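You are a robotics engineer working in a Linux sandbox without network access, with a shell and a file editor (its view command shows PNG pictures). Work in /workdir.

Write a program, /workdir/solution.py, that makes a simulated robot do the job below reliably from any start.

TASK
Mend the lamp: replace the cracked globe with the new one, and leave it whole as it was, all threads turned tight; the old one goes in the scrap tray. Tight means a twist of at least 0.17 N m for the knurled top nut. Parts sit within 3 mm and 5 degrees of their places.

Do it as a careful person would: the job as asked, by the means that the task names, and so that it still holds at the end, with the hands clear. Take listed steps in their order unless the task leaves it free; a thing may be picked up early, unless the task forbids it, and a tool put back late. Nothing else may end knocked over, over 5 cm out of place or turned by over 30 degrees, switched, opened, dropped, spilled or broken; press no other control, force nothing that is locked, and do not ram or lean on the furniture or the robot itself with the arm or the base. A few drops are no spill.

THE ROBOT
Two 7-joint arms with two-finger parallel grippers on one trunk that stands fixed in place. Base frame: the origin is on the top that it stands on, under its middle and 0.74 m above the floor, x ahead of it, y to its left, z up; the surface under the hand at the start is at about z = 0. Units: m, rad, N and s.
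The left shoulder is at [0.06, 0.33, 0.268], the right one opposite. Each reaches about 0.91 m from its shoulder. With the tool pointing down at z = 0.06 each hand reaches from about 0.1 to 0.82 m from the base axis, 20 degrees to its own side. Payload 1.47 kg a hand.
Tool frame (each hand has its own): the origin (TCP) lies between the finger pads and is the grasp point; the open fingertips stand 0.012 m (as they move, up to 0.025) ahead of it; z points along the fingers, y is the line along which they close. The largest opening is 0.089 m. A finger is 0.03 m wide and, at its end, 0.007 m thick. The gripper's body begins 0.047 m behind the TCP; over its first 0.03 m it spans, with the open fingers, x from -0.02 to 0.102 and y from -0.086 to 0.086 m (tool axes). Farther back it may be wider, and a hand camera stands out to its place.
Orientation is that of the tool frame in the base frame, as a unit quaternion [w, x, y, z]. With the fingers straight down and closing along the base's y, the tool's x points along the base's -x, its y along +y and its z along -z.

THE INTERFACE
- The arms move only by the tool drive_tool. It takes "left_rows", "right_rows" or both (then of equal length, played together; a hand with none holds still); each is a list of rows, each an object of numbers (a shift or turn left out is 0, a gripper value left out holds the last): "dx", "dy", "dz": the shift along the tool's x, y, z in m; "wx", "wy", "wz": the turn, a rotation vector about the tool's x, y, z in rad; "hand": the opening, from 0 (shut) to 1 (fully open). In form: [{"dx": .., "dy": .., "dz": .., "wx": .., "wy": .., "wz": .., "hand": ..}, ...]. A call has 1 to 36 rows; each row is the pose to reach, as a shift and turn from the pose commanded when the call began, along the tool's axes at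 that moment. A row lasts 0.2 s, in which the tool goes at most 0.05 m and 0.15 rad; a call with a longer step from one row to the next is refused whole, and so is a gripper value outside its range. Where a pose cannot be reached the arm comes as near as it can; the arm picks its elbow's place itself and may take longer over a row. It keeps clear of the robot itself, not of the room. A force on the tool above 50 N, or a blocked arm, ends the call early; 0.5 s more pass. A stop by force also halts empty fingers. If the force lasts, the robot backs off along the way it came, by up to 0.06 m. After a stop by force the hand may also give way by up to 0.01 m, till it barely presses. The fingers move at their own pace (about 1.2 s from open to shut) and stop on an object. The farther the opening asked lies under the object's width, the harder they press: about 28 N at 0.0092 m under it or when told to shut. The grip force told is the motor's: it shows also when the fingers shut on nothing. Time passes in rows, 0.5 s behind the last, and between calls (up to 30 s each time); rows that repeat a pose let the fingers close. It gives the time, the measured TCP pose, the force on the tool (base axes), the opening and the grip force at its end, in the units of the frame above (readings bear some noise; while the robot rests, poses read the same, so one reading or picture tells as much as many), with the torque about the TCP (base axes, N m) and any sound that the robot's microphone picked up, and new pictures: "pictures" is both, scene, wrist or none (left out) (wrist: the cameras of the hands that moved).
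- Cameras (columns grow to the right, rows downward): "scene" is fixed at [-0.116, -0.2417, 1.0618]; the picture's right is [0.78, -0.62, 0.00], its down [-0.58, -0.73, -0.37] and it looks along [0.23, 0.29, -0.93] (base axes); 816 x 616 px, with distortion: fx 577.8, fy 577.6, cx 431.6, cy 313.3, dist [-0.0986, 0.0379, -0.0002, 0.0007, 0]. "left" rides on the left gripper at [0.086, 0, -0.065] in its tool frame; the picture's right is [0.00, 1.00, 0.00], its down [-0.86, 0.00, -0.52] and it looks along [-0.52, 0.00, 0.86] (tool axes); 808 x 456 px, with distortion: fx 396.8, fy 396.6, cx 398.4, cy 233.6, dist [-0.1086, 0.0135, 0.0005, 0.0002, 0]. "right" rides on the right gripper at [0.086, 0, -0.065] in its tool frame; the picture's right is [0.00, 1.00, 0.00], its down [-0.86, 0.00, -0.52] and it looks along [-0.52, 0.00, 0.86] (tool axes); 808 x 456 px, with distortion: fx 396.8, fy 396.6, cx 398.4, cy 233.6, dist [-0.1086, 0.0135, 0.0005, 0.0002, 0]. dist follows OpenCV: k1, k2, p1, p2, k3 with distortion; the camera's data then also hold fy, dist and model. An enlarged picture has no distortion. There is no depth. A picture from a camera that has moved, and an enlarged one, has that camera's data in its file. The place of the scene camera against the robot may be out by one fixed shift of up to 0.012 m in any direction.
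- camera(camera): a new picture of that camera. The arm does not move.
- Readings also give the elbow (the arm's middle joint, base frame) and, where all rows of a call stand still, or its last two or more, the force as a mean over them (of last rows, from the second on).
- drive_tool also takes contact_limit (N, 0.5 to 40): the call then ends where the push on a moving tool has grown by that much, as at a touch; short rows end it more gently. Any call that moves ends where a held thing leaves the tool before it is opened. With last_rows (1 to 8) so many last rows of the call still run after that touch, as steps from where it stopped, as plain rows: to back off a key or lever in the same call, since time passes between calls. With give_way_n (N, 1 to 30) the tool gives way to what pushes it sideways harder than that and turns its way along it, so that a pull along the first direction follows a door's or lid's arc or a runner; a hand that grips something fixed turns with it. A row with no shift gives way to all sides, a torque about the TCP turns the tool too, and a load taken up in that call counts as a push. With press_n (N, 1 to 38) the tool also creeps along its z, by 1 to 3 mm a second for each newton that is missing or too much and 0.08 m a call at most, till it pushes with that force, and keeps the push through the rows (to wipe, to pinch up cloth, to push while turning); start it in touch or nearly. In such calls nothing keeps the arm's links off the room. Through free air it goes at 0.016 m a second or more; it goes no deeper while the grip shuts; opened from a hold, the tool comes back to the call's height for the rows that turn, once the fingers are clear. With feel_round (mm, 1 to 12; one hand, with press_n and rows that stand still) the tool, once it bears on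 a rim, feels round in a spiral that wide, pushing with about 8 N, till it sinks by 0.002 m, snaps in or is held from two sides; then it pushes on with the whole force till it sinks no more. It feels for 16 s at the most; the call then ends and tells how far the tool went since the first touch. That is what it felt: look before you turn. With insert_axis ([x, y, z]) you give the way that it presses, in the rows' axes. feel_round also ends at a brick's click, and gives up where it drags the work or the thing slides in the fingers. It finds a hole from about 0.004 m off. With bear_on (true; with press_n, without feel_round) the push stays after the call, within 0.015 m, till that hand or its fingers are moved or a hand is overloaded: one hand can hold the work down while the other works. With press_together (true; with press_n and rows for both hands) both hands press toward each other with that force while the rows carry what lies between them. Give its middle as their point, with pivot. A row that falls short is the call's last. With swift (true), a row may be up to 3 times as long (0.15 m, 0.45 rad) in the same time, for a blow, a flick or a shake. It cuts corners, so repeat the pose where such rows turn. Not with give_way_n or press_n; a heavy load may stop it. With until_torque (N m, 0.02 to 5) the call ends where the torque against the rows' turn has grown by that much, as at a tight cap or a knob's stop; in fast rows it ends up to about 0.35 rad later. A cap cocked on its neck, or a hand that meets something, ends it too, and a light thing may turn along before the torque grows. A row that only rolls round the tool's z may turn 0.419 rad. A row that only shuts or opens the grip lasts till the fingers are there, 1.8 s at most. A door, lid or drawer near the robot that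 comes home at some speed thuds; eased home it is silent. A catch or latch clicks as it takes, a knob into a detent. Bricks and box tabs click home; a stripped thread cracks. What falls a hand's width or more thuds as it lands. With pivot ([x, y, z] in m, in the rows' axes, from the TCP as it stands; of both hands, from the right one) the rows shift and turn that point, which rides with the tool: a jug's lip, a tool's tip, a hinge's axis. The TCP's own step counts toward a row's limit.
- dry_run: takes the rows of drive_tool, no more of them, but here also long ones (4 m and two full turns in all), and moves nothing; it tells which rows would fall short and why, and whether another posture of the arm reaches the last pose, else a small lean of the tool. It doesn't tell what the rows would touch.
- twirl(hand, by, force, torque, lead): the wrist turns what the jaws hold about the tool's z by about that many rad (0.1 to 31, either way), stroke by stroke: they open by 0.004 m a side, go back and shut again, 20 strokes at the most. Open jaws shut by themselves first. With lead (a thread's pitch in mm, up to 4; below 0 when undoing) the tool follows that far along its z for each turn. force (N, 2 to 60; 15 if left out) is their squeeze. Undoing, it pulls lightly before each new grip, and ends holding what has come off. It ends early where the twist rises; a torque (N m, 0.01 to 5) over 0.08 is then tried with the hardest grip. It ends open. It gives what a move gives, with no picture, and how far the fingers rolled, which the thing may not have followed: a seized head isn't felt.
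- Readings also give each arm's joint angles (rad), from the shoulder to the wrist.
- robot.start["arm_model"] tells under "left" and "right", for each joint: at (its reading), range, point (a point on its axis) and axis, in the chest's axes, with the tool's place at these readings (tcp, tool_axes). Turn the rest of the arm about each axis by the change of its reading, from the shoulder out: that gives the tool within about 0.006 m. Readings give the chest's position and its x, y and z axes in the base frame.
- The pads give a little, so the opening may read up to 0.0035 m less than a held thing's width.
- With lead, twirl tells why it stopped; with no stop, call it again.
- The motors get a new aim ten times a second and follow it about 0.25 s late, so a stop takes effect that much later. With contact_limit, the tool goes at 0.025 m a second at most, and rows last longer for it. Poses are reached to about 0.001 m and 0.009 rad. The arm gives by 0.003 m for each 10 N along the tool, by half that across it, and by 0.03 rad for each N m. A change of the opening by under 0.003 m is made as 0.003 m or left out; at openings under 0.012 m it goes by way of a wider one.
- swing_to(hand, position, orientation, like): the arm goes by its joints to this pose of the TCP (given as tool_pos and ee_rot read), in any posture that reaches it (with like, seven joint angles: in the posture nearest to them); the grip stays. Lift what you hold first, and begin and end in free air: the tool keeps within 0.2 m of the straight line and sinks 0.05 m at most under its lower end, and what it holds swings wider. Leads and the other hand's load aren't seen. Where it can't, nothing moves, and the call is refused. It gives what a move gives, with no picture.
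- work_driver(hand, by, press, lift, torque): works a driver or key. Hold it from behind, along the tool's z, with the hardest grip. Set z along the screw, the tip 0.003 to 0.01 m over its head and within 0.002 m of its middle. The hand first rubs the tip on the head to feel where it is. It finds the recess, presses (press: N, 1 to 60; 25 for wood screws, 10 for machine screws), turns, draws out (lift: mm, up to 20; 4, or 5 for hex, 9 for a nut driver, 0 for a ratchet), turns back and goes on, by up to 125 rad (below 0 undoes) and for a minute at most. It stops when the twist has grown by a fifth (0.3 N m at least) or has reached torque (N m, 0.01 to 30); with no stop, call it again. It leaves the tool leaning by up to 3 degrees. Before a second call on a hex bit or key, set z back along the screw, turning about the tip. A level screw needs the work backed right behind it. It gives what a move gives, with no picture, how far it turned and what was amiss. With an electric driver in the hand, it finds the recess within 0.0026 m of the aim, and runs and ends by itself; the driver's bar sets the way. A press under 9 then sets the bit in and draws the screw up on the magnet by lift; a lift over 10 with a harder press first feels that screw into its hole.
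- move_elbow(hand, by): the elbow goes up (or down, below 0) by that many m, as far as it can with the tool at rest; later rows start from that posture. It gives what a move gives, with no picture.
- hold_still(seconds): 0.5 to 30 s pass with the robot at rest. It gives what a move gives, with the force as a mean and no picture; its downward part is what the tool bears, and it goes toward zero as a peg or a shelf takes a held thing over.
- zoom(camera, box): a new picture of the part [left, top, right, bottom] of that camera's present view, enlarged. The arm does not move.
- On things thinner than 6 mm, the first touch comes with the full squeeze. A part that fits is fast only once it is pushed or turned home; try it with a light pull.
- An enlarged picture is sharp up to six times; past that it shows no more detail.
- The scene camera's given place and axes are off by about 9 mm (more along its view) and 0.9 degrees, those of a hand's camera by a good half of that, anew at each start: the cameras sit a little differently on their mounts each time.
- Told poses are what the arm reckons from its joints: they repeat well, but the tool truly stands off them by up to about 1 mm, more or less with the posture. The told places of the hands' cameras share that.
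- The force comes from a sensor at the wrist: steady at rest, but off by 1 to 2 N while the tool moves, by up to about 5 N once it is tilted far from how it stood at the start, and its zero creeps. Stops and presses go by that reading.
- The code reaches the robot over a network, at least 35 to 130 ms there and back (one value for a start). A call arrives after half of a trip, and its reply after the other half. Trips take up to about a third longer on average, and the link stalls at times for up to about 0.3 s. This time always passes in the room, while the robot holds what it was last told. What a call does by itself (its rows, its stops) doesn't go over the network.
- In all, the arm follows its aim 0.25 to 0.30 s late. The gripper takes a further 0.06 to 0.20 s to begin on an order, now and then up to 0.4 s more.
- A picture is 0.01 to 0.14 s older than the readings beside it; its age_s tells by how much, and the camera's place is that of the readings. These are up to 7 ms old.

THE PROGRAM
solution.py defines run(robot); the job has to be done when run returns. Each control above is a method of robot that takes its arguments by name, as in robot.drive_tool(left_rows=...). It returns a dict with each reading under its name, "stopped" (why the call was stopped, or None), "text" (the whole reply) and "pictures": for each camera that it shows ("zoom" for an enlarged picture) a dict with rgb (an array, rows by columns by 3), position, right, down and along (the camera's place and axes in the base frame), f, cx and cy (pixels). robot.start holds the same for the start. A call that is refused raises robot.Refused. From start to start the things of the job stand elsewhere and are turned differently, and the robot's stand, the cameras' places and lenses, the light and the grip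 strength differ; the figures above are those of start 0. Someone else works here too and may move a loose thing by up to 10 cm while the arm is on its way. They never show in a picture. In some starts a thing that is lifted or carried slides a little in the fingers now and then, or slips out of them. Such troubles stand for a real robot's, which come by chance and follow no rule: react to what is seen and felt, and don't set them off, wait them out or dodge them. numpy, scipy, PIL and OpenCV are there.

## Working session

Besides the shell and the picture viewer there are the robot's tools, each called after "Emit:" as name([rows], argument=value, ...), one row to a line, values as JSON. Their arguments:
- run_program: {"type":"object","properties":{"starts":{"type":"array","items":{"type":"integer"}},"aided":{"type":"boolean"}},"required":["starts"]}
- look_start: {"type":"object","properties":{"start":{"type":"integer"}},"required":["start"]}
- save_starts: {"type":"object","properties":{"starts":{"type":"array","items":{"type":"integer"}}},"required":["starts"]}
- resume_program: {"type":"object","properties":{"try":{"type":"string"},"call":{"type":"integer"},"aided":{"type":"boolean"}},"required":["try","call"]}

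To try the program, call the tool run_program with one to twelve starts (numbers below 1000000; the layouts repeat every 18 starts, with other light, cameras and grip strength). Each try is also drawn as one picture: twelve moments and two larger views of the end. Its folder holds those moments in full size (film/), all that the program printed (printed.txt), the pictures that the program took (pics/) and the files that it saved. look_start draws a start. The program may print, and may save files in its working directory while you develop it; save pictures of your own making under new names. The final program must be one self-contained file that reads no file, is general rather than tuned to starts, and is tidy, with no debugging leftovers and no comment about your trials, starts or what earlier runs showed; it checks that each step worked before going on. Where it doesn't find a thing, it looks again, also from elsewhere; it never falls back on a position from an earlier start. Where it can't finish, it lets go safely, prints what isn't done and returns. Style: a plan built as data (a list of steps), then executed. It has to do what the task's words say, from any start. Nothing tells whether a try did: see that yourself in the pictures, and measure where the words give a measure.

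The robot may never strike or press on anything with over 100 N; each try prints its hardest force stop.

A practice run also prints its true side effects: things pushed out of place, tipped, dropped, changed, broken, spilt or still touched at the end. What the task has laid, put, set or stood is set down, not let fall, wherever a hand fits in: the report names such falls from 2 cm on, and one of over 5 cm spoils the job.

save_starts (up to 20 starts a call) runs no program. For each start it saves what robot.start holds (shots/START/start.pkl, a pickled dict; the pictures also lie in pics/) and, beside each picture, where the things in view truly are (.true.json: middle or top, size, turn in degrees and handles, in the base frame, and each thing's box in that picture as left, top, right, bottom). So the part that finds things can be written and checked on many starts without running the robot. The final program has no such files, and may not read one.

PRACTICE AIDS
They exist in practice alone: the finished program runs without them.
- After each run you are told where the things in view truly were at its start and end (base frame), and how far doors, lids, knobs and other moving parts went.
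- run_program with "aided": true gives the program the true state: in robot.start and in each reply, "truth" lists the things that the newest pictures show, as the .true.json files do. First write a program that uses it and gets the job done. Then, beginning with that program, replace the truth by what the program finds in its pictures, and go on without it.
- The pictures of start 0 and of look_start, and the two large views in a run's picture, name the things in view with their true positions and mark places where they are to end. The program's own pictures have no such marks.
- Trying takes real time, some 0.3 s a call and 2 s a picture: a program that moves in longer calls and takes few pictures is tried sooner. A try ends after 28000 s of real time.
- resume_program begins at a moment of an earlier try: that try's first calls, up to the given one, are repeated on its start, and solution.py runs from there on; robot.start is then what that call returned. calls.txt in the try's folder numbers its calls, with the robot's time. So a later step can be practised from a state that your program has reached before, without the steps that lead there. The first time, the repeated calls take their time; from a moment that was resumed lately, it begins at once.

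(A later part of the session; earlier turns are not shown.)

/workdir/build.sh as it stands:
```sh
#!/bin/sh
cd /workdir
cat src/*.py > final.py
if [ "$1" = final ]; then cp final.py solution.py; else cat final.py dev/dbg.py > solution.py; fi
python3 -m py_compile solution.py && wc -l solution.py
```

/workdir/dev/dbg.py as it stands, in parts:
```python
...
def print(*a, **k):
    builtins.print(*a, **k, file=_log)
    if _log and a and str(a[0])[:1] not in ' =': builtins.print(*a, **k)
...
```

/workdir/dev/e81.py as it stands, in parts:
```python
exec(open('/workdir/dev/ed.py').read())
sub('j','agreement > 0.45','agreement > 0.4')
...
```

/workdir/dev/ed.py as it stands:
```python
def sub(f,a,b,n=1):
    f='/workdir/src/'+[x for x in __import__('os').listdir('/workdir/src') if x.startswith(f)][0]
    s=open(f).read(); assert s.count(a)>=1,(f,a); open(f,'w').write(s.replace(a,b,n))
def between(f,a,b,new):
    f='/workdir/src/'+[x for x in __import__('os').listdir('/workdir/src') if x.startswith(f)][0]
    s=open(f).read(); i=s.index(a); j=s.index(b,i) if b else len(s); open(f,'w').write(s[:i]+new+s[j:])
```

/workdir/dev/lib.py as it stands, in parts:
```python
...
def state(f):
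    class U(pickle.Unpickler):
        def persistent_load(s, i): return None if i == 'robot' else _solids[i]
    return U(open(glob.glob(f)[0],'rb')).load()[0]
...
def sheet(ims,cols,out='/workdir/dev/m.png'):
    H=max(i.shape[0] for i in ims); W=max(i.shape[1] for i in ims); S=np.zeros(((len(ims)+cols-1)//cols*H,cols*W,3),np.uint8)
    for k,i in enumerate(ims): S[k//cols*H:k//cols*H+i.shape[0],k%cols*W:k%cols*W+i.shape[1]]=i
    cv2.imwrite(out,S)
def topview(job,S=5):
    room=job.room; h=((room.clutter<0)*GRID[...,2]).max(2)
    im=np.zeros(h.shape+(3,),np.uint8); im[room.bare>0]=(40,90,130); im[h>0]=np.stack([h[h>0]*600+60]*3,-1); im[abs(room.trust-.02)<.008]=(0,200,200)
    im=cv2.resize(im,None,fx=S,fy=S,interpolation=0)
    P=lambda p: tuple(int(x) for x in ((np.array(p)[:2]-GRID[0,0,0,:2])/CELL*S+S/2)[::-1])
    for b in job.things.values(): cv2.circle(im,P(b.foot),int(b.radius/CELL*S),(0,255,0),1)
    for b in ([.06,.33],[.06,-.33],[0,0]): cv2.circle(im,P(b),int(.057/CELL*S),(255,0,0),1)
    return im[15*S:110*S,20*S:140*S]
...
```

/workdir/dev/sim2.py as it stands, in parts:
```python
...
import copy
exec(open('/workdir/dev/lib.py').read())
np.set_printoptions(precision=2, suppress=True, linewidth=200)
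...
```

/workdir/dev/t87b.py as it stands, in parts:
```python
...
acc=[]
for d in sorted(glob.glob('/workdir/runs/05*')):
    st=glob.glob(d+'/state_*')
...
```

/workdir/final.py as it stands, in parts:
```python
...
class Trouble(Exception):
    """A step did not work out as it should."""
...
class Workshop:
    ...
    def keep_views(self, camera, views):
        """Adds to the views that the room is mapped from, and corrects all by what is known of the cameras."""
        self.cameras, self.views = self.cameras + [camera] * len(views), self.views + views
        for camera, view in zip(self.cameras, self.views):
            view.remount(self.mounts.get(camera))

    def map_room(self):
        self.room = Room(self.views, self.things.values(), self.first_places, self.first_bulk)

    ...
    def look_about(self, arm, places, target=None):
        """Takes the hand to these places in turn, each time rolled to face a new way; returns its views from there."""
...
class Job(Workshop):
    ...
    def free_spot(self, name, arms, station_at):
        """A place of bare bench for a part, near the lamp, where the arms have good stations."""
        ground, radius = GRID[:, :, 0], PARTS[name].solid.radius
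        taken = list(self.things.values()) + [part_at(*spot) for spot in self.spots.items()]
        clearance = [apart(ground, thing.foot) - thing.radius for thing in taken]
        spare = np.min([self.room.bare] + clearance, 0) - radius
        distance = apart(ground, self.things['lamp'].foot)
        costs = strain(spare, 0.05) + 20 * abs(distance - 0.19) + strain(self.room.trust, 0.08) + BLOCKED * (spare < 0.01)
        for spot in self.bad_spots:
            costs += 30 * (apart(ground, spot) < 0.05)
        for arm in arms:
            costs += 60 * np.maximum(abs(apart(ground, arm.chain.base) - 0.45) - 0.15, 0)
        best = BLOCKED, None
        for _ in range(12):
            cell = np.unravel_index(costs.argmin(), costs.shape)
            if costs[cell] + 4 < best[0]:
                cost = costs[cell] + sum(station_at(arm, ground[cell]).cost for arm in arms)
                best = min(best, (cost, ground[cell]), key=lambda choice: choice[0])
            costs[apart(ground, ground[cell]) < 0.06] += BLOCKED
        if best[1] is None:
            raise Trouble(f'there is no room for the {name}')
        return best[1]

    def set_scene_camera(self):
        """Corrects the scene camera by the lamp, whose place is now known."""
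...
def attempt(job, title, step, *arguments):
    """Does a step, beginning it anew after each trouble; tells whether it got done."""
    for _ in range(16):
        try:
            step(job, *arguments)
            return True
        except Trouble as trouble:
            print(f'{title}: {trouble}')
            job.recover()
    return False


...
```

```bash
cd /workdir; cat > dev/t89.py <<'EOF'
exec(open('/workdir/dev/lib.py').read())
ims=[]
for r in sys.argv[1:]:
    job=state(f'/workdir/runs/{r}/state_5_*'); im=topview(job,4); cv2.putText(im,r,(5,20),0,.6,(255,255,255),1); ims.append(im)
    print(r,{k:np.round(v.foot[:2],2) for k,v in job.things.items()})
sheet(ims,3)
EOF
python3 dev/t89.py 050_start102 052_start120 052_start138 052_start103 052_start107 052_start93; grep -h "^ travel" runs/052_start120/log.txt runs/052_start138/log.txt runs/050_start102/log.txt| awk '{printf "%s%d ", substr($2,1,1), $4}'
```

```text
050_start102 {'lamp': array([0.07, 0.15]), 'tray': array([ 0.15, -0.09]), 'new globe': array([0.19, 0.18]), 'top nut': array([0.25, 0.03]), 'cowl': array([0.17, 0.08]), 'shade': array([0.22, 0.3 ])}
052_start120 {'lamp': array([0.07, 0.15]), 'new globe': array([0.19, 0.18]), 'tray': array([ 0.15, -0.07]), 'top nut': array([0.16, 0.08]), 'cowl': array([0.23, 0.09]), 'shade': array([0.22, 0.3 ])}
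052_start138 {'lamp': array([0.07, 0.15]), 'tray': array([ 0.16, -0.08]), 'new globe': array([0.19, 0.18]), 'top nut': array([0.26, 0.03]), 'cowl': array([0.23, 0.09]), 'shade': array([0.22, 0.3 ])}
052_start103 {'lamp': array([ 0.22, -0.3 ]), 'tray': array([ 0.19, -0.61]), 'new globe': array([ 0.21, -0.13]), 'top nut': array([ 0.37, -0.02]), 'cowl': array([ 0.28, -0.02]), 'shade': array([ 0.35, -0.14])}
052_start107 {'lamp': array([ 0.13, -0.05]), 'tray': array([0.25, 0.22]), 'new globe': array([ 0.2 , -0.21]), 'top nut': array([ 0.28, -0.09]), 'cowl': array([0.26, 0.03]), 'shade': array([ 0.  , -0.17])}
052_start93 {'lamp': array([ 0.13, -0.05]), 'tray': array([0.14, 0.15]), 'new globe': array([ 0.22, -0.16]), 'top nut': array([ 0.29, -0.23]), 'cowl': array([ 0.33, -0.15]), 'shade': array([ 0.  , -0.17])}
r26 r15 r10 r22 r1 r18 r1 r42 r24 r19 r13 r14 r14 r29 r24 r28 r12 r1 r20 r11 r15 r9 r29 r12 r10 r24 r1 r19 r1 r44 r19 r14 r17 r13 r14 r40 r9 r18 r1 r26 r11 r25 r14 r47 r33 r11 r26 r1 r17 r1 r36 r3 r20 r15 r0 r33 r39 r29 r13 r14 r2 r28 r8 r8 r9 
```

View /workdir/dev/m.png

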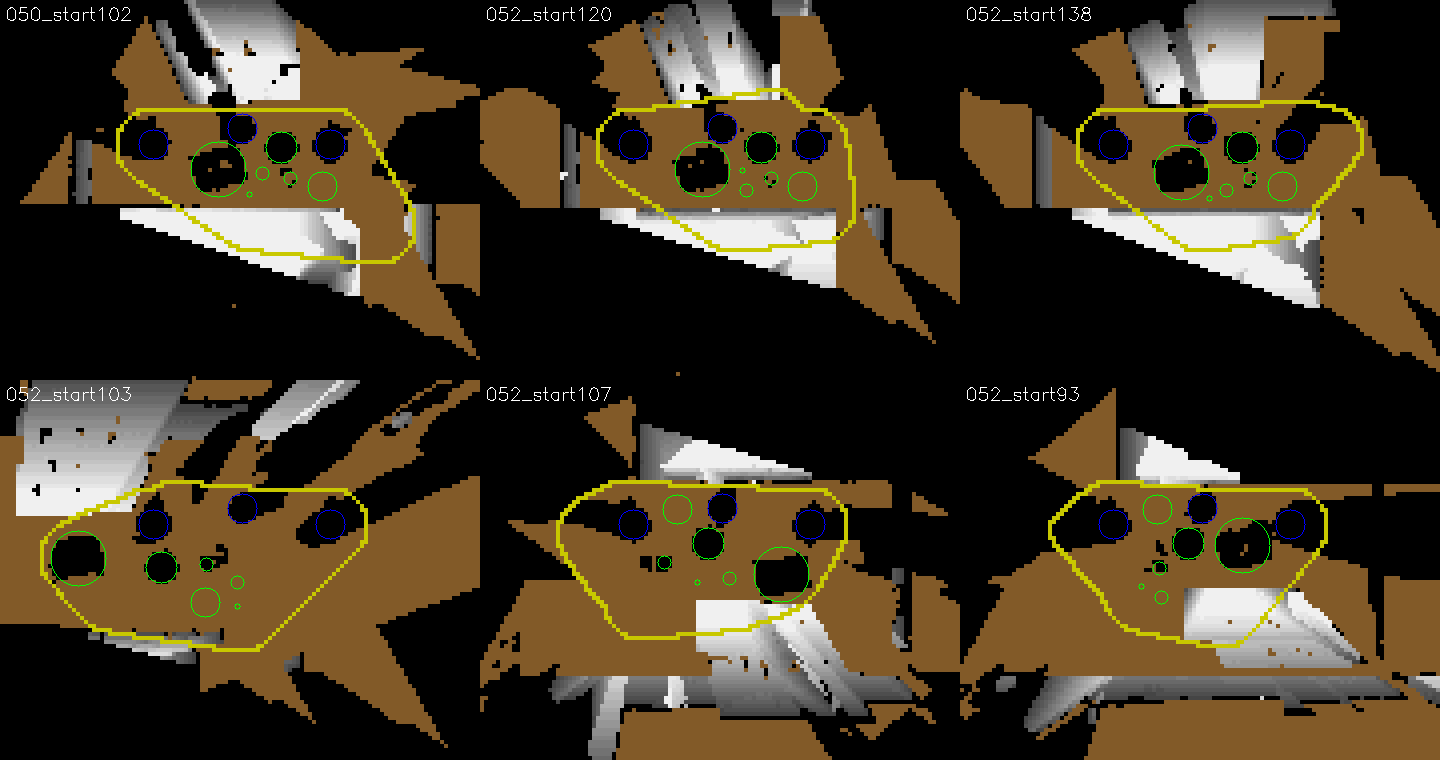

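```bash
cd /workdir; cat > /tmp/e.py <<'EOF'
exec(open('/workdir/dev/ed.py').read())
sub('j','''        if best[1] is None:
            raise Trouble(f'there is no room for the {name}')
''','''        if best[1] is None:
            self.keep_views(arms[0].side, self.look_about(arms[0], [arms[0].aim[0]] * 3))
            self.map_room()
            raise Trouble(f'no room was seen for the {name}')
''')
sub('j','''        except Trouble as trouble:
            print(f'{title}: {trouble}')''','''        except (Trouble, ValueError, cv2.error) as trouble:
            print(f'{title}: {trouble}')''')
EOF
python3 /tmp/e.py; cp dev/inject_drops.py dev/inject.py; ./build.sh; tail -n +21 dev/o1.txt | cut -c1-330; awk 'length>125' final.py | wc -l; python3 -m pyflakes final.py 2>&1 | head
```

```text
2047 solution.py
192 E ok sim 501 cpu 117 wall 0.154 arms 0.015 leaf 0.038 |25llllr|17rr|8r|30r@ nut(25,7)|1r|43rr@cowl(-2,-14)|22rr|43lrrRrRrRR|37lrr@hade(20,30)M|23r@hade(20,30)|18rRrRrRrR|13RrRrRR|13lrrr|12rrr@lobe(16,-7)|14r|4llllr|38lr|4r|51r|2rrr|24r|9r|9r|9r [' shade aside:ght arm refused a move', ' shade aside:e right arm fell short', 'e
1002 E ok sim 454 cpu 96 wall 0.331 arms 0.032 leaf 0.058 |46llllr|9r|9r|31r@ nut(26,4)|1r|18r@cowl(23,10)|1r|61rr@hade(-1,-14)|22rr|6r@lobe(16,-7)|15r|7r|62rr|22rr|17r|2r|30r|11r|16rr|9r []
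11
python3.13: No module named pyflakes
```

Emit:
run_program(starts=[81,85,50,51,52,53,54], aided=true)

```text
start 81: the program ran to its end; ended at 2826 s after 1243 calls; force stops 0; side effects: lamp old globe was dropped, not set down; picture: runs/053_start81/film.png
truly, at the start (base frame, m): new globe middle [0.391, 0.502, 0.04], turned 16.0 degrees; lamp shade middle [0.42, 0.3, 0.179], turned 90.0 degrees; vent cowl middle [0.42, 0.3, 0.207], turned 90.0 degrees; knurled top nut middle [0.42, 0.3, 0.224], turned 90.0 degrees; cracked globe middle [0.42, 0.3, 0.134], turned 90.0 degrees; scrap tray top [0.47, 0.04, 0.004], turned 128.0 degrees; lamp leaflet middle [0.218, 0.022, 0.133], turned 96.0 degrees; lamp tank middle [0.42, 0.3, 0.112], turned 90.0 degrees
truly, at the end (base frame, m): new globe middle [0.419, 0.299, 0.134], turned 14.0 degrees; lamp shade middle [0.419, 0.299, 0.179], turned 147.0 degrees; vent cowl middle [0.518, 0.018, 0.011], turned -112.0 degrees; knurled top nut middle [0.487, 0.48, 0.01], turned 112.0 degrees; cracked globe middle [0.501, -0.033, 0.033], turned 81.0 degrees; scrap tray top [0.492, 0.0, 0.004], turned 116.0 degrees; lamp leaflet middle [0.223, 0.024, 0.133], turned 95.0 degrees
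find the lamp, the scrap tray and the new globe: the left camera is set
INJECT drop of cowl near [419 299 311]
set the cowl aside: the cowl is not in the fingers
INJECT drop of shade near [419 299 289]
set the shade aside: the shade is not in the fingers
put the cracked globe in the scrap tray: the cracked globe is not in the fingers
INJECT drop of cracked globe near [476 85 331]
put the cracked globe in the scrap tray: the cracked globe is not in the fingers
INJECT drop of shade near [260 465 277]
put the shade back: the shade is not in the fingers
INJECT drop of cowl near [431 142 400]
put the cowl back: the cowl is not in the fingers
put the cowl back: the cowl was not found
put the cowl back: the cowl was not found
put the cowl back: the cowl was not found
put the cowl back: the left arm took another posture than planned
put the cowl back: the left arm was stopped: stopped (left hand): the arm was blocked; the commanded pose is now the measured one
put the cowl back: the left arm took another posture than planned
put the cowl back: the left arm took another posture than planned
put the cowl back: the cowl is nowhere to be seen
put the cowl back: the cowl was not found
put the cowl back: the cowl was not found
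put the cowl back: the cowl was not found
put the cowl back: the right arm was stopped: stopped (left hand): the held thing left the tool; the commanded pose is now the measured one
put the cowl back: the left arm was stopped: stopped (left hand): the held thing left the tool; the commanded pose is now the measured one
put the cowl back: the left arm took another posture than planned
put the cowl back: the left arm was stopped: stopped (left hand): the held thing left the tool; the commanded pose is now the measured one
Not done: put the cowl back; start the top nut on its thread; run the top nut down; turn the top nut tight; take the hands clear and look the lamp over
real 4737 cpu 1117 sim 2825.7 pics 502 MB 527

start 85: the program ran to its end; ended at 889 s after 515 calls; force stops 0; side effects: none; picture: runs/053_start85/film.png
truly, at the start (base frame, m): new globe middle [0.203, -0.129, 0.04], turned 165.0 degrees; lamp shade middle [0.22, -0.3, 0.179], turned 90.0 degrees; vent cowl middle [0.22, -0.3, 0.207], turned 90.0 degrees; knurled top nut middle [0.22, -0.3, 0.224], turned 90.0 degrees; cracked globe middle [0.22, -0.3, 0.134], turned 90.0 degrees; scrap tray top [0.195, -0.609, 0.004], turned 100.0 degrees; lamp tank middle [0.22, -0.3, 0.112], turned 90.0 degrees; scrap tray middle [0.195, -0.609, 0.02], turned 100.0 degrees
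truly, at the end (base frame, m): lamp shade middle [0.218, -0.3, 0.178], turned 68.0 degrees; vent cowl middle [0.217, -0.301, 0.207], turned -162.0 degrees; knurled top nut middle [0.217, -0.3, 0.223], turned 16.0 degrees; cracked globe middle [0.192, -0.613, 0.044], turned -3.0 degrees; scrap tray top [0.195, -0.609, 0.004], turned 100.0 degrees; lamp tank middle [0.217, -0.3, 0.112], turned 78.0 degrees; scrap tray middle [0.195, -0.609, 0.02], turned 100.0 degrees
find the lamp, the scrap tray and the new globe: the left camera is set
INJECT drop of cowl near [218 -301 300]
set the cowl aside: the cowl is not in the fingers
put the cracked globe in the scrap tray: the right camera is set
INJECT drop of cowl near [275 -45 309]
put the cowl back: the cowl is not in the fingers
INJECT drop of top nut near [365 -59 300]
start the top nut on its thread: the top nut is not in the fingers
start the top nut on its thread: the top nut is not in the fingers
The lamp is mended.
real 1603 cpu 174 sim 888.6 pics 62 MB 420

start 50: the program ran to its end; ended at 1139 s after 622 calls; force stops 0; side effects: none; picture: runs/053_start50/film.png
truly, at the start (base frame, m): new globe middle [0.287, -0.064, 0.04], turned 159.0 degrees; lamp shade middle [0.438, -0.198, 0.179], turned 135.0 degrees; vent cowl middle [0.438, -0.198, 0.207], turned 135.0 degrees; knurled top nut middle [0.438, -0.198, 0.224], turned 135.0 degrees; cracked globe middle [0.438, -0.198, 0.134], turned 135.0 degrees; scrap tray top [0.646, -0.448, 0.004], turned 150.0 degrees; lamp leaflet middle [0.406, -0.637, 0.133], turned 130.0 degrees
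truly, at the end (base frame, m): new globe middle [0.44, -0.202, 0.134], turned 179.0 degrees; lamp shade middle [0.44, -0.202, 0.178], turned 71.0 degrees; vent cowl middle [0.44, -0.203, 0.207], turned -23.0 degrees; knurled top nut middle [0.44, -0.202, 0.223], turned -60.0 degrees; cracked globe middle [0.651, -0.454, 0.044], turned 56.0 degrees; scrap tray top [0.646, -0.448, 0.004], turned 150.0 degrees; lamp tank middle [0.44, -0.202, 0.112], turned 128.0 degrees
find the lamp, the scrap tray and the new globe: the right camera is set
INJECT drop of top nut near [351 -346 343]
unscrew the top nut and set it aside: the top nut is not in the fingers
unscrew the top nut and set it aside: the place is out of reach
INJECT drop of new globe near [286 -64 289]
fit the new globe: the new globe is not in the fingers
The lamp is mended.
real 1875 cpu 174 sim 1139.2 pics 77 MB 408

start 51: the program ran to its end; ended at 1627 s after 1012 calls; force stops 0; side effects: none; picture: runs/053_start51/film.png
truly, at the start (base frame, m): new globe middle [0.263, 0.012, 0.04], turned 42.0 degrees; lamp shade middle [0.438, -0.198, 0.179], turned 135.0 degrees; vent cowl middle [0.438, -0.198, 0.207], turned 135.0 degrees; knurled top nut middle [0.438, -0.198, 0.224], turned 135.0 degrees; cracked globe middle [0.438, -0.198, 0.134], turned 135.0 degrees; scrap tray top [0.609, -0.369, 0.004], turned 149.0 degrees; lamp leaflet middle [0.397, -0.641, 0.133], turned 146.0 degrees; lamp tank middle [0.438, -0.198, 0.112], turned 135.0 degrees
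truly, at the end (base frame, m): new globe middle [0.434, -0.207, 0.134], turned 152.0 degrees; lamp shade middle [0.434, -0.207, 0.178], turned 3.0 degrees; vent cowl middle [0.434, -0.207, 0.207], turned -72.0 degrees; knurled top nut middle [0.435, -0.207, 0.223], turned -49.0 degrees; cracked globe middle [0.613, -0.369, 0.044], turned -151.0 degrees; scrap tray top [0.609, -0.369, 0.004], turned 149.0 degrees; lamp tank middle [0.435, -0.207, 0.112], turned -13.0 degrees; scrap tray middle [0.609, -0.369, 0.02], turned 149.0 degrees
find the lamp, the scrap tray and the new globe: the right camera is set
unscrew the top nut and set it aside: the top nut is not in the fingers
INJECT drop of top nut near [550 -223 390]
unscrew the top nut and set it aside: the top nut is not in the fingers
INJECT drop of shade near [437 -201 293]
set the shade aside: the shade is not in the fingers
INJECT drop of new globe near [399 -124 342]
fit the new globe: the new globe is not in the fingers
fit the new globe: the new globe is not in the fingers
fit the new globe: the new globe is not in the fingers
fit the new globe: the right arm took another posture than planned
INJECT drop of shade near [275 -135 173]
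put the shade back: the shade is not in the fingers
put the shade back: the shade stands elsewhere
put the shade back: the shade stands elsewhere
INJECT drop of cowl near [425 -389 262]
put the cowl back: the cowl is not in the fingers
INJECT drop of top nut near [394 -16 223]
start the top nut on its thread: the top nut is not in the fingers
start the top nut on its thread: the top nut does not go onto the lamp
start the top nut on its thread: the top nut does not go onto the lamp
start the top nut on its thread: the right arm fell short
start the top nut on its thread: the top nut does not go onto the lamp
start the top nut on its thread: the top nut is not in the fingers
The lamp is mended.
real 3228 cpu 267 sim 1626.9 pics 171 MB 410

start 52: the program ran to its end; ended at 618 s after 342 calls; force stops 0; side effects: none; picture: runs/053_start52/film.png
truly, at the start (base frame, m): new globe middle [0.058, -0.205, 0.04], turned 71.0 degrees; lamp shade middle [0.13, -0.05, 0.179], turned -90.0 degrees; vent cowl middle [0.13, -0.05, 0.207], turned -90.0 degrees; knurled top nut middle [0.13, -0.05, 0.224], turned -90.0 degrees; scrap tray top [0.216, 0.253, 0.004], turned -111.0 degrees; lamp leaflet middle [0.489, 0.176, 0.133], turned -96.0 degrees
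truly, at the end (base frame, m): new globe middle [0.05, -0.215, 0.04], turned 69.0 degrees; lamp shade middle [0.275, 0.06, 0.022], turned -157.0 degrees; vent cowl middle [0.32, -0.075, 0.007], turned -85.0 degrees; knurled top nut middle [0.274, -0.164, 0.01], turned -5.0 degrees; cracked globe middle [0.219, 0.254, 0.044], turned -104.0 degrees
find the lamp, the scrap tray and the new globe: the left camera is set
INJECT drop of top nut near [130 -50 309]
unscrew the top nut and set it aside: the top nut is not in the fingers
put the cracked globe in the scrap tray: the right camera is set
fit the new globe: the left arm fell short
INJECT drop of new globe near [59 -204 207]
fit the new globe: the new globe is not in the fingers
fit the new globe: the left arm fell short
fit the new globe: the left arm fell short
fit the new globe: the left arm fell short
fit the new globe: the left arm fell short
fit the new globe: the left arm fell short
fit the new globe: the left arm fell short
fit the new globe: the left arm fell short
fit the new globe: the left arm fell short
fit the new globe: the left arm refused a move: it found no way there; nothing moved
fit the new globe: the left arm refused a move: it found no way there; nothing moved
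fit the new globe: the left arm refused a move: it found no way there; nothing moved
fit the new globe: the left arm refused a move: it found no way there; nothing moved
fit the new globe: the left arm refused a move: it found no way there; nothing moved
fit the new globe: the left arm took another posture than planned
Not done: fit the new globe; put the shade back; put the cowl back; start the top nut on its thread; run the top nut down; turn the top nut tight; take the hands clear and look the lamp over
real 1098 cpu 170 sim 617.4 pics 41 MB 410

start 53: the program ran to its end; ended at 1077 s after 571 calls; force stops 0; side effects: none; picture: runs/053_start53/film.png
truly, at the start (base frame, m): new globe middle [0.205, -0.212, 0.04], turned 126.0 degrees; lamp shade middle [0.13, -0.05, 0.179], turned -90.0 degrees; vent cowl middle [0.13, -0.05, 0.207], turned -90.0 degrees; knurled top nut middle [0.13, -0.05, 0.224], turned -90.0 degrees; scrap tray top [0.244, 0.215, 0.004], turned -79.0 degrees; lamp leaflet middle [0.446, 0.115, 0.133], turned -93.0 degrees
truly, at the end (base frame, m): new globe middle [0.13, -0.052, 0.134], turned -110.0 degrees; lamp shade middle [0.13, -0.053, 0.178], turned -126.0 degrees; vent cowl middle [0.13, -0.053, 0.207], turned 86.0 degrees; knurled top nut middle [0.13, -0.052, 0.223], turned 27.0 degrees; cracked globe middle [0.243, 0.216, 0.044], turned -11.0 degrees; scrap tray top [0.244, 0.215, 0.004], turned -79.0 degrees; lamp tank middle [0.13, -0.052, 0.112], turned -93.0 degrees; lamp leaflet middle [0.446, 0.115, 0.133], turned -93.0 degrees; scrap tray middle [0.244, 0.215, 0.02], turned -79.0 degrees
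find the lamp, the scrap tray and the new globe: the left camera is set
INJECT drop of shade near [130 -50 328]
set the shade aside: the shade is not in the fingers
fit the new globe: the new globe is not in the fingers
INJECT drop of shade near [5 -166 331]
put the shade back: the shade is not in the fingers
put the shade back: the right camera is set
INJECT drop of cowl near [258 46 228]
put the cowl back: the cowl is not in the fingers
The lamp is mended.
real 1910 cpu 214 sim 1077.4 pics 69 MB 451

start 54: the program ran to its end; ended at 968 s after 544 calls; force stops 0; side effects: none; picture: runs/053_start54/film.png
truly, at the start (base frame, m): new globe middle [0.056, -0.193, 0.04], turned -172.0 degrees; lamp shade middle [0.13, -0.05, 0.179], turned -90.0 degrees; vent cowl middle [0.13, -0.05, 0.207], turned -90.0 degrees; knurled top nut middle [0.13, -0.05, 0.224], turned -90.0 degrees; scrap tray top [0.231, 0.236, 0.004], turned -117.0 degrees; lamp leaflet middle [0.466, 0.205, 0.133], turned -90.0 degrees
truly, at the end (base frame, m): lamp shade middle [0.129, -0.05, 0.178], turned -138.0 degrees; vent cowl middle [0.129, -0.049, 0.207], turned -105.0 degrees; knurled top nut middle [0.129, -0.049, 0.223], turned -81.0 degrees; cracked globe middle [0.227, 0.236, 0.044], turned -34.0 degrees; lamp tank middle [0.129, -0.049, 0.112], turned -96.0 degrees; scrap tray middle [0.231, 0.236, 0.02], turned -117.0 degrees
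find the lamp, the scrap tray and the new globe: the left camera is set
INJECT drop of top nut near [335 -75 340]
unscrew the top nut and set it aside: the top nut is not in the fingers
INJECT drop of cowl near [130 -50 321]
set the cowl aside: the cowl is not in the fingers
INJECT drop of new globe near [56 -193 267]
fit the new globe: the new globe is not in the fingers
fit the new globe: the right camera is set
put the shade back: the shade is not in the fingers
INJECT drop of cowl near [395 -89 225]
put the cowl back: the cowl is not in the fingers
The lamp is mended.
real 1663 cpu 205 sim 968.2 pics 68 MB 474
```

```bash
cd /workdir; sed -i "s#/workdir/runs/05\*#/workdir/runs/05[0-9]_*#" dev/t87b.py; python3 dev/t87b.py | cut -c1-200; awk '/==== step 6/,0' runs/053_start52/log.txt | grep -v "fit new\|camera" | cut -c1-250 | head -70; tail -n +23 dev/o1.txt | cut -c1-300
```

```text
REF 050_start102 237 r [0.66 0.01 0.90 1.71 -0.01 1.42 1.15] {'other': '13(L6/4)'}
REF 050_start102 238 r [0.66 0.01 0.90 1.71 -0.01 1.42 1.15] {'other': '13(L6/4)'}
REF 050_start102 239 r [0.66 0.01 0.90 1.71 -0.01 1.42 1.15] {'other': '13(L6/4)'}
REF 050_start102 240 r [0.66 0.01 0.90 1.71 -0.01 1.42 1.15] {'other': '13(L6/4)'}
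REF /050_start88 217 r [1.43 0.54 -0.19 0.99 0.10 1.62 -2.37] {'other': '15(L4/7)'}
MEET /050_start88 234 l {'other': '24(L7/1)', 'mast': '79(L4/25)'} would meet the other arm; short by 0.006
REF 052_start100 206 r [-1.70 -1.01 0.01 1.59 0.01 2.56 -2.42] {}
MEET 052_start103 5 l {'other': '37(L6/4)'} would meet the other arm; short by 0.005
REF 052_start117 257 l [-1.35 -0.83 0.94 2.02 0.61 1.71 0.26] {}
REF 052_start117 257 l [-1.29 -0.13 1.42 1.78 0.04 1.71 -0.84] {}
REF 052_start120 186 r [1.83 0.92 -1.12 0.95 0.80 1.64 -1.47] {'other': '25(L6/4)', 'mast': '69(L4/24)'}
REF 052_start120 187 r [1.83 0.92 -1.12 0.95 0.80 1.64 -1.47] {'other': '25(L6/4)', 'mast': '69(L4/24)'}
REF 052_start120 188 r [1.83 0.92 -1.12 0.95 0.80 1.64 -1.47] {'other': '25(L6/4)', 'mast': '69(L4/24)'}
REF 052_start120 189 r [1.83 0.92 -1.12 0.95 0.80 1.64 -1.47] {'other': '25(L6/4)', 'mast': '69(L4/24)'}
REF 052_start120 238 r [1.83 0.92 -1.12 0.94 0.80 1.65 2.13] {'other': '25(L6/4)', 'mast': '68(L4/24)'}
REF 052_start120 239 r [1.83 0.92 -1.12 0.94 0.80 1.65 2.13] {'other': '25(L6/4)', 'mast': '68(L4/24)'}
REF 052_start120 240 r [1.83 0.92 -1.12 0.94 0.80 1.65 2.13] {'other': '25(L6/4)', 'mast': '68(L4/24)'}
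REF 052_start120 241 r [1.83 0.92 -1.12 0.94 0.80 1.65 2.13] {'other': '25(L6/4)', 'mast': '68(L4/24)'}
REF 052_start139 4 r [1.69 -1.00 0.07 1.60 0.10 2.54 2.25] {}
REF 052_start139 200 r [2.23 1.31 -2.76 2.44 0.40 1.96 -0.03] {'mast': '34(L3/21)'}
REF 052_start139 201 r [2.23 1.31 -2.76 2.44 0.40 1.96 -0.03] {'mast': '34(L3/21)'}
REF 052_start139 202 r [2.23 1.31 -2.76 2.44 0.40 1.96 -0.03] {'mast': '34(L3/21)'}
REF 052_start139 219 r [-0.27 -0.20 -0.96 2.15 0.04 1.53 -0.56] {}
REF 052_start139 220 r [-0.27 -0.20 -0.96 2.15 0.04 1.53 -0.56] {}
MEET /052_start93 253 l {'other': '32(L7/2)'} would meet the other arm; short by 0.031
MEET /053_start52 232 l {'other': '23(L7/1)'} would meet the other arm; short by 0.012
MEET /053_start52 256 l {'other': '27(L8/1)'} would meet the other arm; short by 0.026
MEET /053_start52 260 l {'other': '28(L8/1)'} would meet the other arm; short by 0.024
MEET /053_start52 266 l {'other': '16(L7/1)'} would meet the other arm; short by 0.037
MEET /053_start52 270 l {'other': '18(L8/1)'} would meet the other arm; short by 0.037
MEET /053_start52 276 l {'other': '13(L8/1)'} would meet the other arm; short by 0.037
MEET /053_start52 280 l {'other': '16(L7/1)'} would meet the other arm; short by 0.032
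MEET /053_start52 287 l {'other': '24(L8/1)'} would meet the other arm; short by 0.029
MEET /053_start52 291 l {'other': '19(L7/1)'} would meet the other arm; short by 0.027
REF /053_start52 296 l [0.97 0.37 0.70 1.80 -0.27 1.07 -0.48] {'other': '7(L7/1)'}
REF /053_start52 297 l [0.97 0.37 0.70 1.80 -0.27 1.07 -0.48] {'other': '7(L7/1)'}
REF /053_start52 298 l [0.97 0.37 0.70 1.80 -0.27 1.07 -0.48] {'other': '7(L7/1)'}
REF /053_start52 298 l [1.05 0.30 0.62 1.82 -0.20 1.09 -0.50] {'other': '18(L7/1)'}
REF /053_start52 300 l [1.82 0.30 -0.25 1.81 0.09 1.04 0.83] {'other': '8(L7/1)', 'mast': '70(L4/24)'}
REF /053_start52 301 l [1.82 0.30 -0.25 1.81 0.09 1.04 0.83] {'other': '8(L7/1)', 'mast': '70(L4/24)'}
REF /053_start52 302 l [1.82 0.30 -0.25 1.81 0.09 1.04 0.83] {'other': '8(L7/1)', 'mast': '70(L4/24)'}
REF /053_start52 303 l [1.82 0.30 -0.25 1.81 0.09 1.04 0.83] {'other': '8(L7/1)', 'mast': '70(L4/24)'}
REF /053_start52 307 l [1.86 0.30 -0.31 1.81 0.10 1.04 -0.76] {'other': '8(L7/1)', 'mast': '72(L4/24)'}
REF /053_start52 308 l [1.86 0.30 -0.31 1.81 0.10 1.04 -0.76] {'other': '8(L7/1)', 'mast': '72(L4/24)'}
REF /053_start52 309 l [1.86 0.30 -0.31 1.81 0.10 1.04 -0.76] {'other': '8(L7/1)', 'mast': '72(L4/24)'}
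REF /053_start52 310 l [1.86 0.30 -0.31 1.81 0.10 1.04 -0.76] {'other': '8(L7/1)', 'mast': '72(L4/24)'}
REF /053_start52 313 l [0.55 1.06 1.57 1.73 -1.07 1.56 1.51] {'other': '8(L7/1)'}
REF /053_start52 314 l [0.57 1.00 1.50 1.74 -1.03 1.56 1.45] {'other': '12(L7/1)'}
REF /053_start52 316 l [0.52 1.12 1.63 1.72 -1.12 1.56 1.56] {'other': '7(L7/1)'}
MEET /053_start52 317 l {'other': '16(L7/1)'} would meet the other arm; short by 0.026
REF /053_start52 319 l [0.52 1.12 1.63 1.72 -1.12 1.56 -0.04] {'other': '10(L7/1)'}
REF /053_start52 320 l [0.52 1.12 1.63 1.72 -1.12 1.56 -0.04] {'other': '10(L7/1)'}
REF /053_start52 321 l [0.52 1.12 1.63 1.72 -1.12 1.56 -0.04] {'other': '10(L7/1)'}
REF /053_start52 321 l [0.50 1.11 1.70 1.71 -1.09 1.62 -0.04] {'other': '17(L7/1)'}
REF /053_start54 240 r [-1.50 -1.01 0.00 1.59 0.00 2.56 -2.41] {'mast': '62(L4/30)'}
REF /053_start81 178 l [2.06 -0.45 -1.50 1.71 -0.46 1.61 -2.17] {}
REF /053_start81 179 l [2.05 -0.39 -1.54 1.73 -0.41 1.62 -2.14] {}
1525
[[ 10.   5.  23. 124.]
 [ 16.  15.  59. 147.]
 [ 21.  24.  82. 159.]
 [ 34.  42. 103. 180.]
 [ 67.  86. 174. 202.]]
==== step 6 fit the new globe at call 224
 take left cost 25.3 new globe
 travel left cost 25.3
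 go_round right 
  #225 t405 r swing  p[167.0 47.0 145.9] e[0.1 -0.7 0.3] r[-3 -4 1] w88.7/0 F[0.6 0.1 -0.4] T-0.05 q[1.12 0.19 0.27 2.04 -0.19 1.36 0.72]
  #226 t407 r swing  p[118.1 91.4 399.1] e[1.1 0.5 -0.9] r[-0 0 3] w88.7/0 F[0.4 0.2 -0.2] T0.00 q[1.26 -0.15 0.15 1.71 0.02 1.58 1.00] like[1.32 -0.15 0.11 1.71 0.02 1.58 1.01]
  #227 t410 r swing  p[77.0 -65.0 465.7] e[-0.2 -0.1 0.9] r[-2 1 1] w88.7/0 F[0.7 0.3 -0.4] T0.00 q[1.71 -0.59 -0.11 1.87 -0.07 1.86 1.09] like[1.77 -0.59 -0.14 1.87 -0.08 1.86 1.12]
  #228 t411 r swing  p[17.3 -135.4 455.9] e[-0.0 0.2 -0.3] r[3 -1 1] w88.7/0 F[0.9 0.4 -0.8] T-0.05 q[2.05 -0.55 -0.21 1.83 0.01 2.17 0.95]
  #229 t412 r swing  p[-105.4 -103.5 549.9] e[-0.6 0.2 -0.1] r[1 -2 -3] w88.7/0 F[0.6 0.2 -0.3] T0.00 q[2.07 -0.36 0.08 1.42 0.03 2.09 1.11] like[2.20 -0.37 -0.00 1.42 -0.00 2.09 1.15]
  #230 t415 l swing  p[56.1 -205.1 339.8] e[0.6 0.4 -0.2] r[3 -4 2] w67.6/0 F[0.0 0.0 -0.4] T0.00 q[1.39 0.21 0.22 1.47 -0.05 1.47 -2.42] like[1.44 0.21 0.16 1.47 -0.03 1.47 -2.43]
  #232 t417 l rows6 wz0.00  p[57.5 -204.8 205.8] e[-1.7 -0.0 85.8] r[0 -4 4] w88.7/0 F[0.0 -0.6 0.1] T0.00 q[1.35 0.24 0.24 1.81 -0.07 1.10 -2.40] left hand out of reach, approached as far as the arm can: row 4 (row 4: the arm would meet the other ar
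fit the new globe: the left arm fell short
 recover
  #233 t419 l rows4 wz0.00  p[58.2 -204.9 340.1] e[0.7 -0.1 0.1] r[-1 3 -0] w88.7/0 F[-0.2 -0.5 -0.2] T0.00 q[1.33 0.21 0.28 1.47 -0.06 1.47 -2.41]
 take left cost 24.3 new globe
 travel left cost 24.3
  #234 t423 l swing  p[59.3 -205.1 340.6] e[0.1 -0.3 0.6] r[2 -1 -3] w88.7/0 F[0.0 -0.5 0.1] T0.00 q[1.64 0.21 -0.07 1.46 0.01 1.47 -2.37]
  #236 t425 l rows6 wz-0.00  p[58.7 -205.7 119.9] e[0.1 -0.8 -0.1] r[4 -2 -3] w88.7/0 F[0.0 -0.4 0.0] T0.00 q[1.64 0.34 -0.07 1.92 0.03 0.88 -2.38]
  #238 t427 l rows7 wz-0.00 {'contact': 5} p[58.7 -204.9 88.7] e[0.1 -0.7 0.7] r[4 -2 -3] w88.7/0 F[0.0 -0.6 0.1] T0.00 q[1.63 0.39 -0.06 1.95 0.03 0.80 -2.38]
  #239 t429 l rows1 wz0.00  p[58.7 -204.9 88.6] e[0.1 -0.7 0.6] r[4 -2 -3] w58.0/28 F[-0.2 -0.8 0.4] T0.00 q[1.63 0.39 -0.06 1.95 0.03 0.80 -2.38]
INJECT drop of new globe near [59 -204 207]
  #240 t431 l rows3 wz0.00  p[58.5 -204.0 208.0] e[-0.1 0.2 0.7] r[-1 -2 -3] w64.0/0 F[0.0 -0.6 0.0] T0.00 q[1.60 0.23 -0.02 1.81 0.00 1.10 -2.37] <new [50 -215 40] y69 t0>
  #241 t433 l rows1 wz0.00  p[58.5 -204.0 207.9] e[0.0 0.0 -0.1] r[0 0 0] w0.0/21 F[-0.1 -0.5 0.0] T0.00 q[1.60 0.23 -0.02 1.81 0.00 1.10 -2.37]
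fit the new globe: the new globe is not in the fingers
 recover
  #242 t435 l rows1 wz0.00  p[58.5 -204.0 207.8] e[0.0 0.0 -0.2] r[0 0 0] w88.7/0 F[0.0 -0.5 0.0] T0.01 q[1.60 0.23 -0.02 1.81 0.00 1.10 -2.37]
  #243 t436 l rows4 wz0.00  p[58.2 -204.2 339.6] e[-0.3 -0.2 -0.4] r[0 0 0] w88.7/0 F[0.0 -0.4 -0.5] T0.00 q[1.56 0.20 0.01 1.48 -0.01 1.47 -2.36]
 retrieve new globe lamp
 locate new globe
 travel left cost 4.6
  #244 t439 l swing  p[311.7 13.9 400.6] e[-0.0 -0.3 0.6] r[1 -2 1] w88.7/0 F[0.0 -0.6 0.1] T0.01 q[1.09 -0.23 -0.16 1.78 -0.04 1.58 -1.49]
  #245 t445 l swing  p[168.8 -140.0 290.0] e[0.3 0.5 0.0] r[1 -2 -2] w88.7/0 F[-0.1 -0.4 -0.1] T0.00 q[1.18 0.01 0.17 1.85 -0.00 1.28 1.87] like[1.34 0.01 0.00 1.85 -0.00 1.28 1.87]
 travel right cost 63.3
 go_round left 
  #247 t448 l swing  p[406.3 92.0 400.1] e[-0.4 -0.8 0.1] r[3 -0 2] w88.7/0 F[0.1 -0.6 0.1] T0.00 q[0.58 -0.17 0.02 1.73 0.00 1.58 1.87]
  #248 t449 r swing  p[81.0 -174.4 550.2] e[0.2 -0.7 0.2] r[1 3 -1] w88.7/0 F[0.5 0.0 -0.2] T0.00 q[1.53 -0.69 -0.03 1.61 -0.02 2.22 0.68] like[1.61 -0.69 -0.05 1.61 -0.04 2.22 0.73]
  #249 t451 r swing  p[58.8 -76.5 289.6] e[0.3 0.5 -0.4] r[-1 1 -3] w88.7/0 F[0.6 0.3 -0.5] T0.00 q[1.53 -0.80 0.03 2.52 0.02 1.42 -0.02]
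    search new v[31, 32] 0.15: 0.90[51 -218] 0.66[14 -252] 0.63[51 -272]
    poses new v[31, 32] 0.94@[50 -215 40]t180h-88 0.93@[50 -215 40]t0h93 0.29@[55 -225 29]t90h113 0.22@[46 -235 48]t133h-99 0.19@[53 -225 29]t90h-67 0.18@[61 -210 29]t90h171
 take left cost 38.4 new globe
 travel left cost 38.4
 go_round right 
  #251 t463 r swing  p[91.7 58.7 480.1] e[0.0 0.5 0.3] r[1 4 -0] w88.7/0 F[0.4 0.3 -0.5] T0.00 q[1.90 -0.18 -0.34 1.49 -0.06 1.83 -0.36] like[1.98 -0.19 -0.40 1.49 -0.08 1.83 -0.34]
  #252 t464 r swing  p[89.2 -178.2 550.7] e[-0.0 0.1 0.7] r[5 4 3] w88.7/0 F[1.0 0.2 0.0] T0.00 q[2.31 -0.78 -0.25 1.59 -0.23 2.29 0.07] like[2.42 -0.79 -0.27 1.58 -0.26 2.31 0.14]
  #253 t466 r swing  p[-148.2 -140.8 549.5] e[-1.7 0.2 -0.5] r[-3 -3 3] w88.7/0 F[0.6 0.3 -0.3] T0.00 q[2.38 -0.36 0.02 1.42 0.01 2.09 -0.02]
  #254 t468 l swing  p[50.7 -214.4 340.8] e[1.1 0.6 0.8] r[-2 -1 2] w88.7/0 F[0.1 -0.5 0.3] T0.00 q[1.81 0.25 -0.27 1.42 0.07 1.48 2.46]
  #256 t470 l rows6 wz-0.00  p[50.2 -214.2 292.7] e[0.0 0.6 172.6] r[1 -2 0] w88.7/0 F[-0.1 -0.6 0.1] T0.00 q[1.81 0.23 -0.26 1.57 0.06 1.34 2.47] left hand out of reach, approached as far as the arm can: row 2 (row 2: the arm would meet the other ar
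fit the new globe: the left arm fell short
 recover
  #257 t471 l rows2 wz0.00  p[50.1 -214.2 339.7] e[-0.1 0.0 -0.3] r[0 0 0] w88.7/0 F[0.0 -0.4 -0.2] T0.00 q[1.80 0.24 -0.25 1.42 0.06 1.48 2.47]
 take left cost 48.0 new globe
 travel left cost 48.0
  #258 t474 l swing  p[50.1 -214.3 339.8] e[-0.1 0.5 -0.2] r[1 -2 -1] w88.7/0 F[0.1 -0.6 0.0] T0.00 q[1.80 0.24 -0.25 1.42 0.06 1.48 2.47] like[1.86 0.25 -0.32 1.42 0.08 1.48 2.46]
  #260 t477 l rows6 wz0.00  p[49.4 -214.5 291.1] e[-0.7 0.5 171.0] r[1 -2 -1] w88.7/0 F[-0.1 -0.6 0.0] T0.01 q[1.79 0.23 -0.24 1.57 0.05 1.34 2.47] left hand out of reach, approached as far as the arm can: row 2 (row 2: the arm would meet the other a
fit the new globe: the left arm fell short
 recover
  #261 t478 l rows2 wz0.00  p[49.4 -214.3 340.0] e[0.0 0.2 0.0] r[0 0 0] w88.7/0 F[-0.2 -0.5 0.2] T0.00 q[1.78 0.24 -0.23 1.42 0.05 1.48 2.47]
 take left cost 52.3 new globe
 travel left cost 52.3
  #262 t484 l swing  p[121.7 -19.5 400.4] e[-0.5 -0.0 0.4] r[2 -0 -3] w88.7/0 F[0.0 -0.8 -0.1] T-0.01 q[1.65 -0.39 -0.19 1.92 -0.07 1.61 1.16] like[1.71 -0.40 -0.24 1.92 -0.09 1.61 1.18]
  #263 t487 l swing  p[33.0 -80.9 399.7] e[-1.1 -0.2 -0.3] r[-0 2 -5] w88.7/0 F[0.0 -0.5 0.1] T0.01 q[1.99 -0.21 -0.30 1.76 -0.06 1.58 -1.02] like[2.08 -0.22 -0.38 1.76 -0.08 1.58 -1.00]
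  #264 t490 l swing  p[49.8 -215.2 339.9] e[-0.3 -0.2 -0.1] r[4 0 -3] w88.7/0 F[-0.1 -0.5 0.3] T0.00 q[1.75 0.25 -0.20 1.41 0.05 1.49 -2.35] like[1.81 0.25 -0.27 1.42 0.07 1.48 -2.35]
  #266 t491 l rows6 wz0.00  p[49.4 -215.0 229.7] e[-0.3 0.3 109.6] r[3 1 -2] w88.7/0 F[0.0 -0.5 0.3] T0.00 q[1.73 0.26 -0.16 1.72 0.04 1.18 -2.34] left hand out of reach, approached as far as the arm can: row 4 (row 4: the arm would meet the other ar
fit the new globe: the left arm fell short
 recover
  #267 t492 l rows3 wz0.00  p[49.0 -214.6 340.9] e[-0.4 0.4 0.9] r[-3 -1 0] w88.7/0 F[0.0 -0.7 0.2] T0.00 q[1.69 0.24 -0.12 1.42 0.03 1.49 -2.33]
 take left cost 47.8 new globe
 travel left cost 47.8
  #268 t496 l swing  p[49.8 -215.3 340.0] e[0.1 0.0 0.0] r[0 -0 -1] w88.7/0 F[0.0 -0.7 0.2] T0.00 q[1.69 0.24 -0.12 1.42 0.03 1.48 -2.33] like[1.81 0.25 -0.27 1.42 0.07 1.48 -2.35]
  #270 t498 l rows6 wz0.00  p[49.0 -214.9 229.8] e[-0.7 0.2 109.7] r[0 -0 -1] w88.7/0 F[0.0 -0.5 0.3] T0.00 q[1.74 0.25 -0.16 1.72 0.04 1.17 -2.34] left hand out of reach, approached as far as the arm can: row 4 (row 4: the arm would meet the other a
1020 E ok sim 482 cpu 99 wall 0.187 arms 0.031 leaf 0.053 |25lllllr|15rr|9r|15r@ nut(17,7)|1r|17r@cowl(23,9)|1r|69rrrr@hade(-23,-35)|17rrr|16r@lobe(16,-7)|6r|7r|67rrr|25rrrrr|11r|2r|15r|9r|17rr|8r []
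Traceback (most recent call last):
  File "/workdir/dev/sim2.py", line 95, in <module>
    ok=all(attempt(job,*e) for e in PLAN); print=print_
  File "/workdir/dev/sim2.py", line 95, in <genexpr>
    ok=all(attempt(job,*e) for e in PLAN); print=print_
           ~~~~~~~^^^^^^^^
  File "<string>", line 1911, in attempt
  File "<string>", line 1331, in carry
  File "<string>", line 1720, in retrieve
  File "<string>", line 1742, in locate
  File "<string>", line 1772, in look_closely
AttributeError: 'Fake' object has no attribute 'zoom'
```

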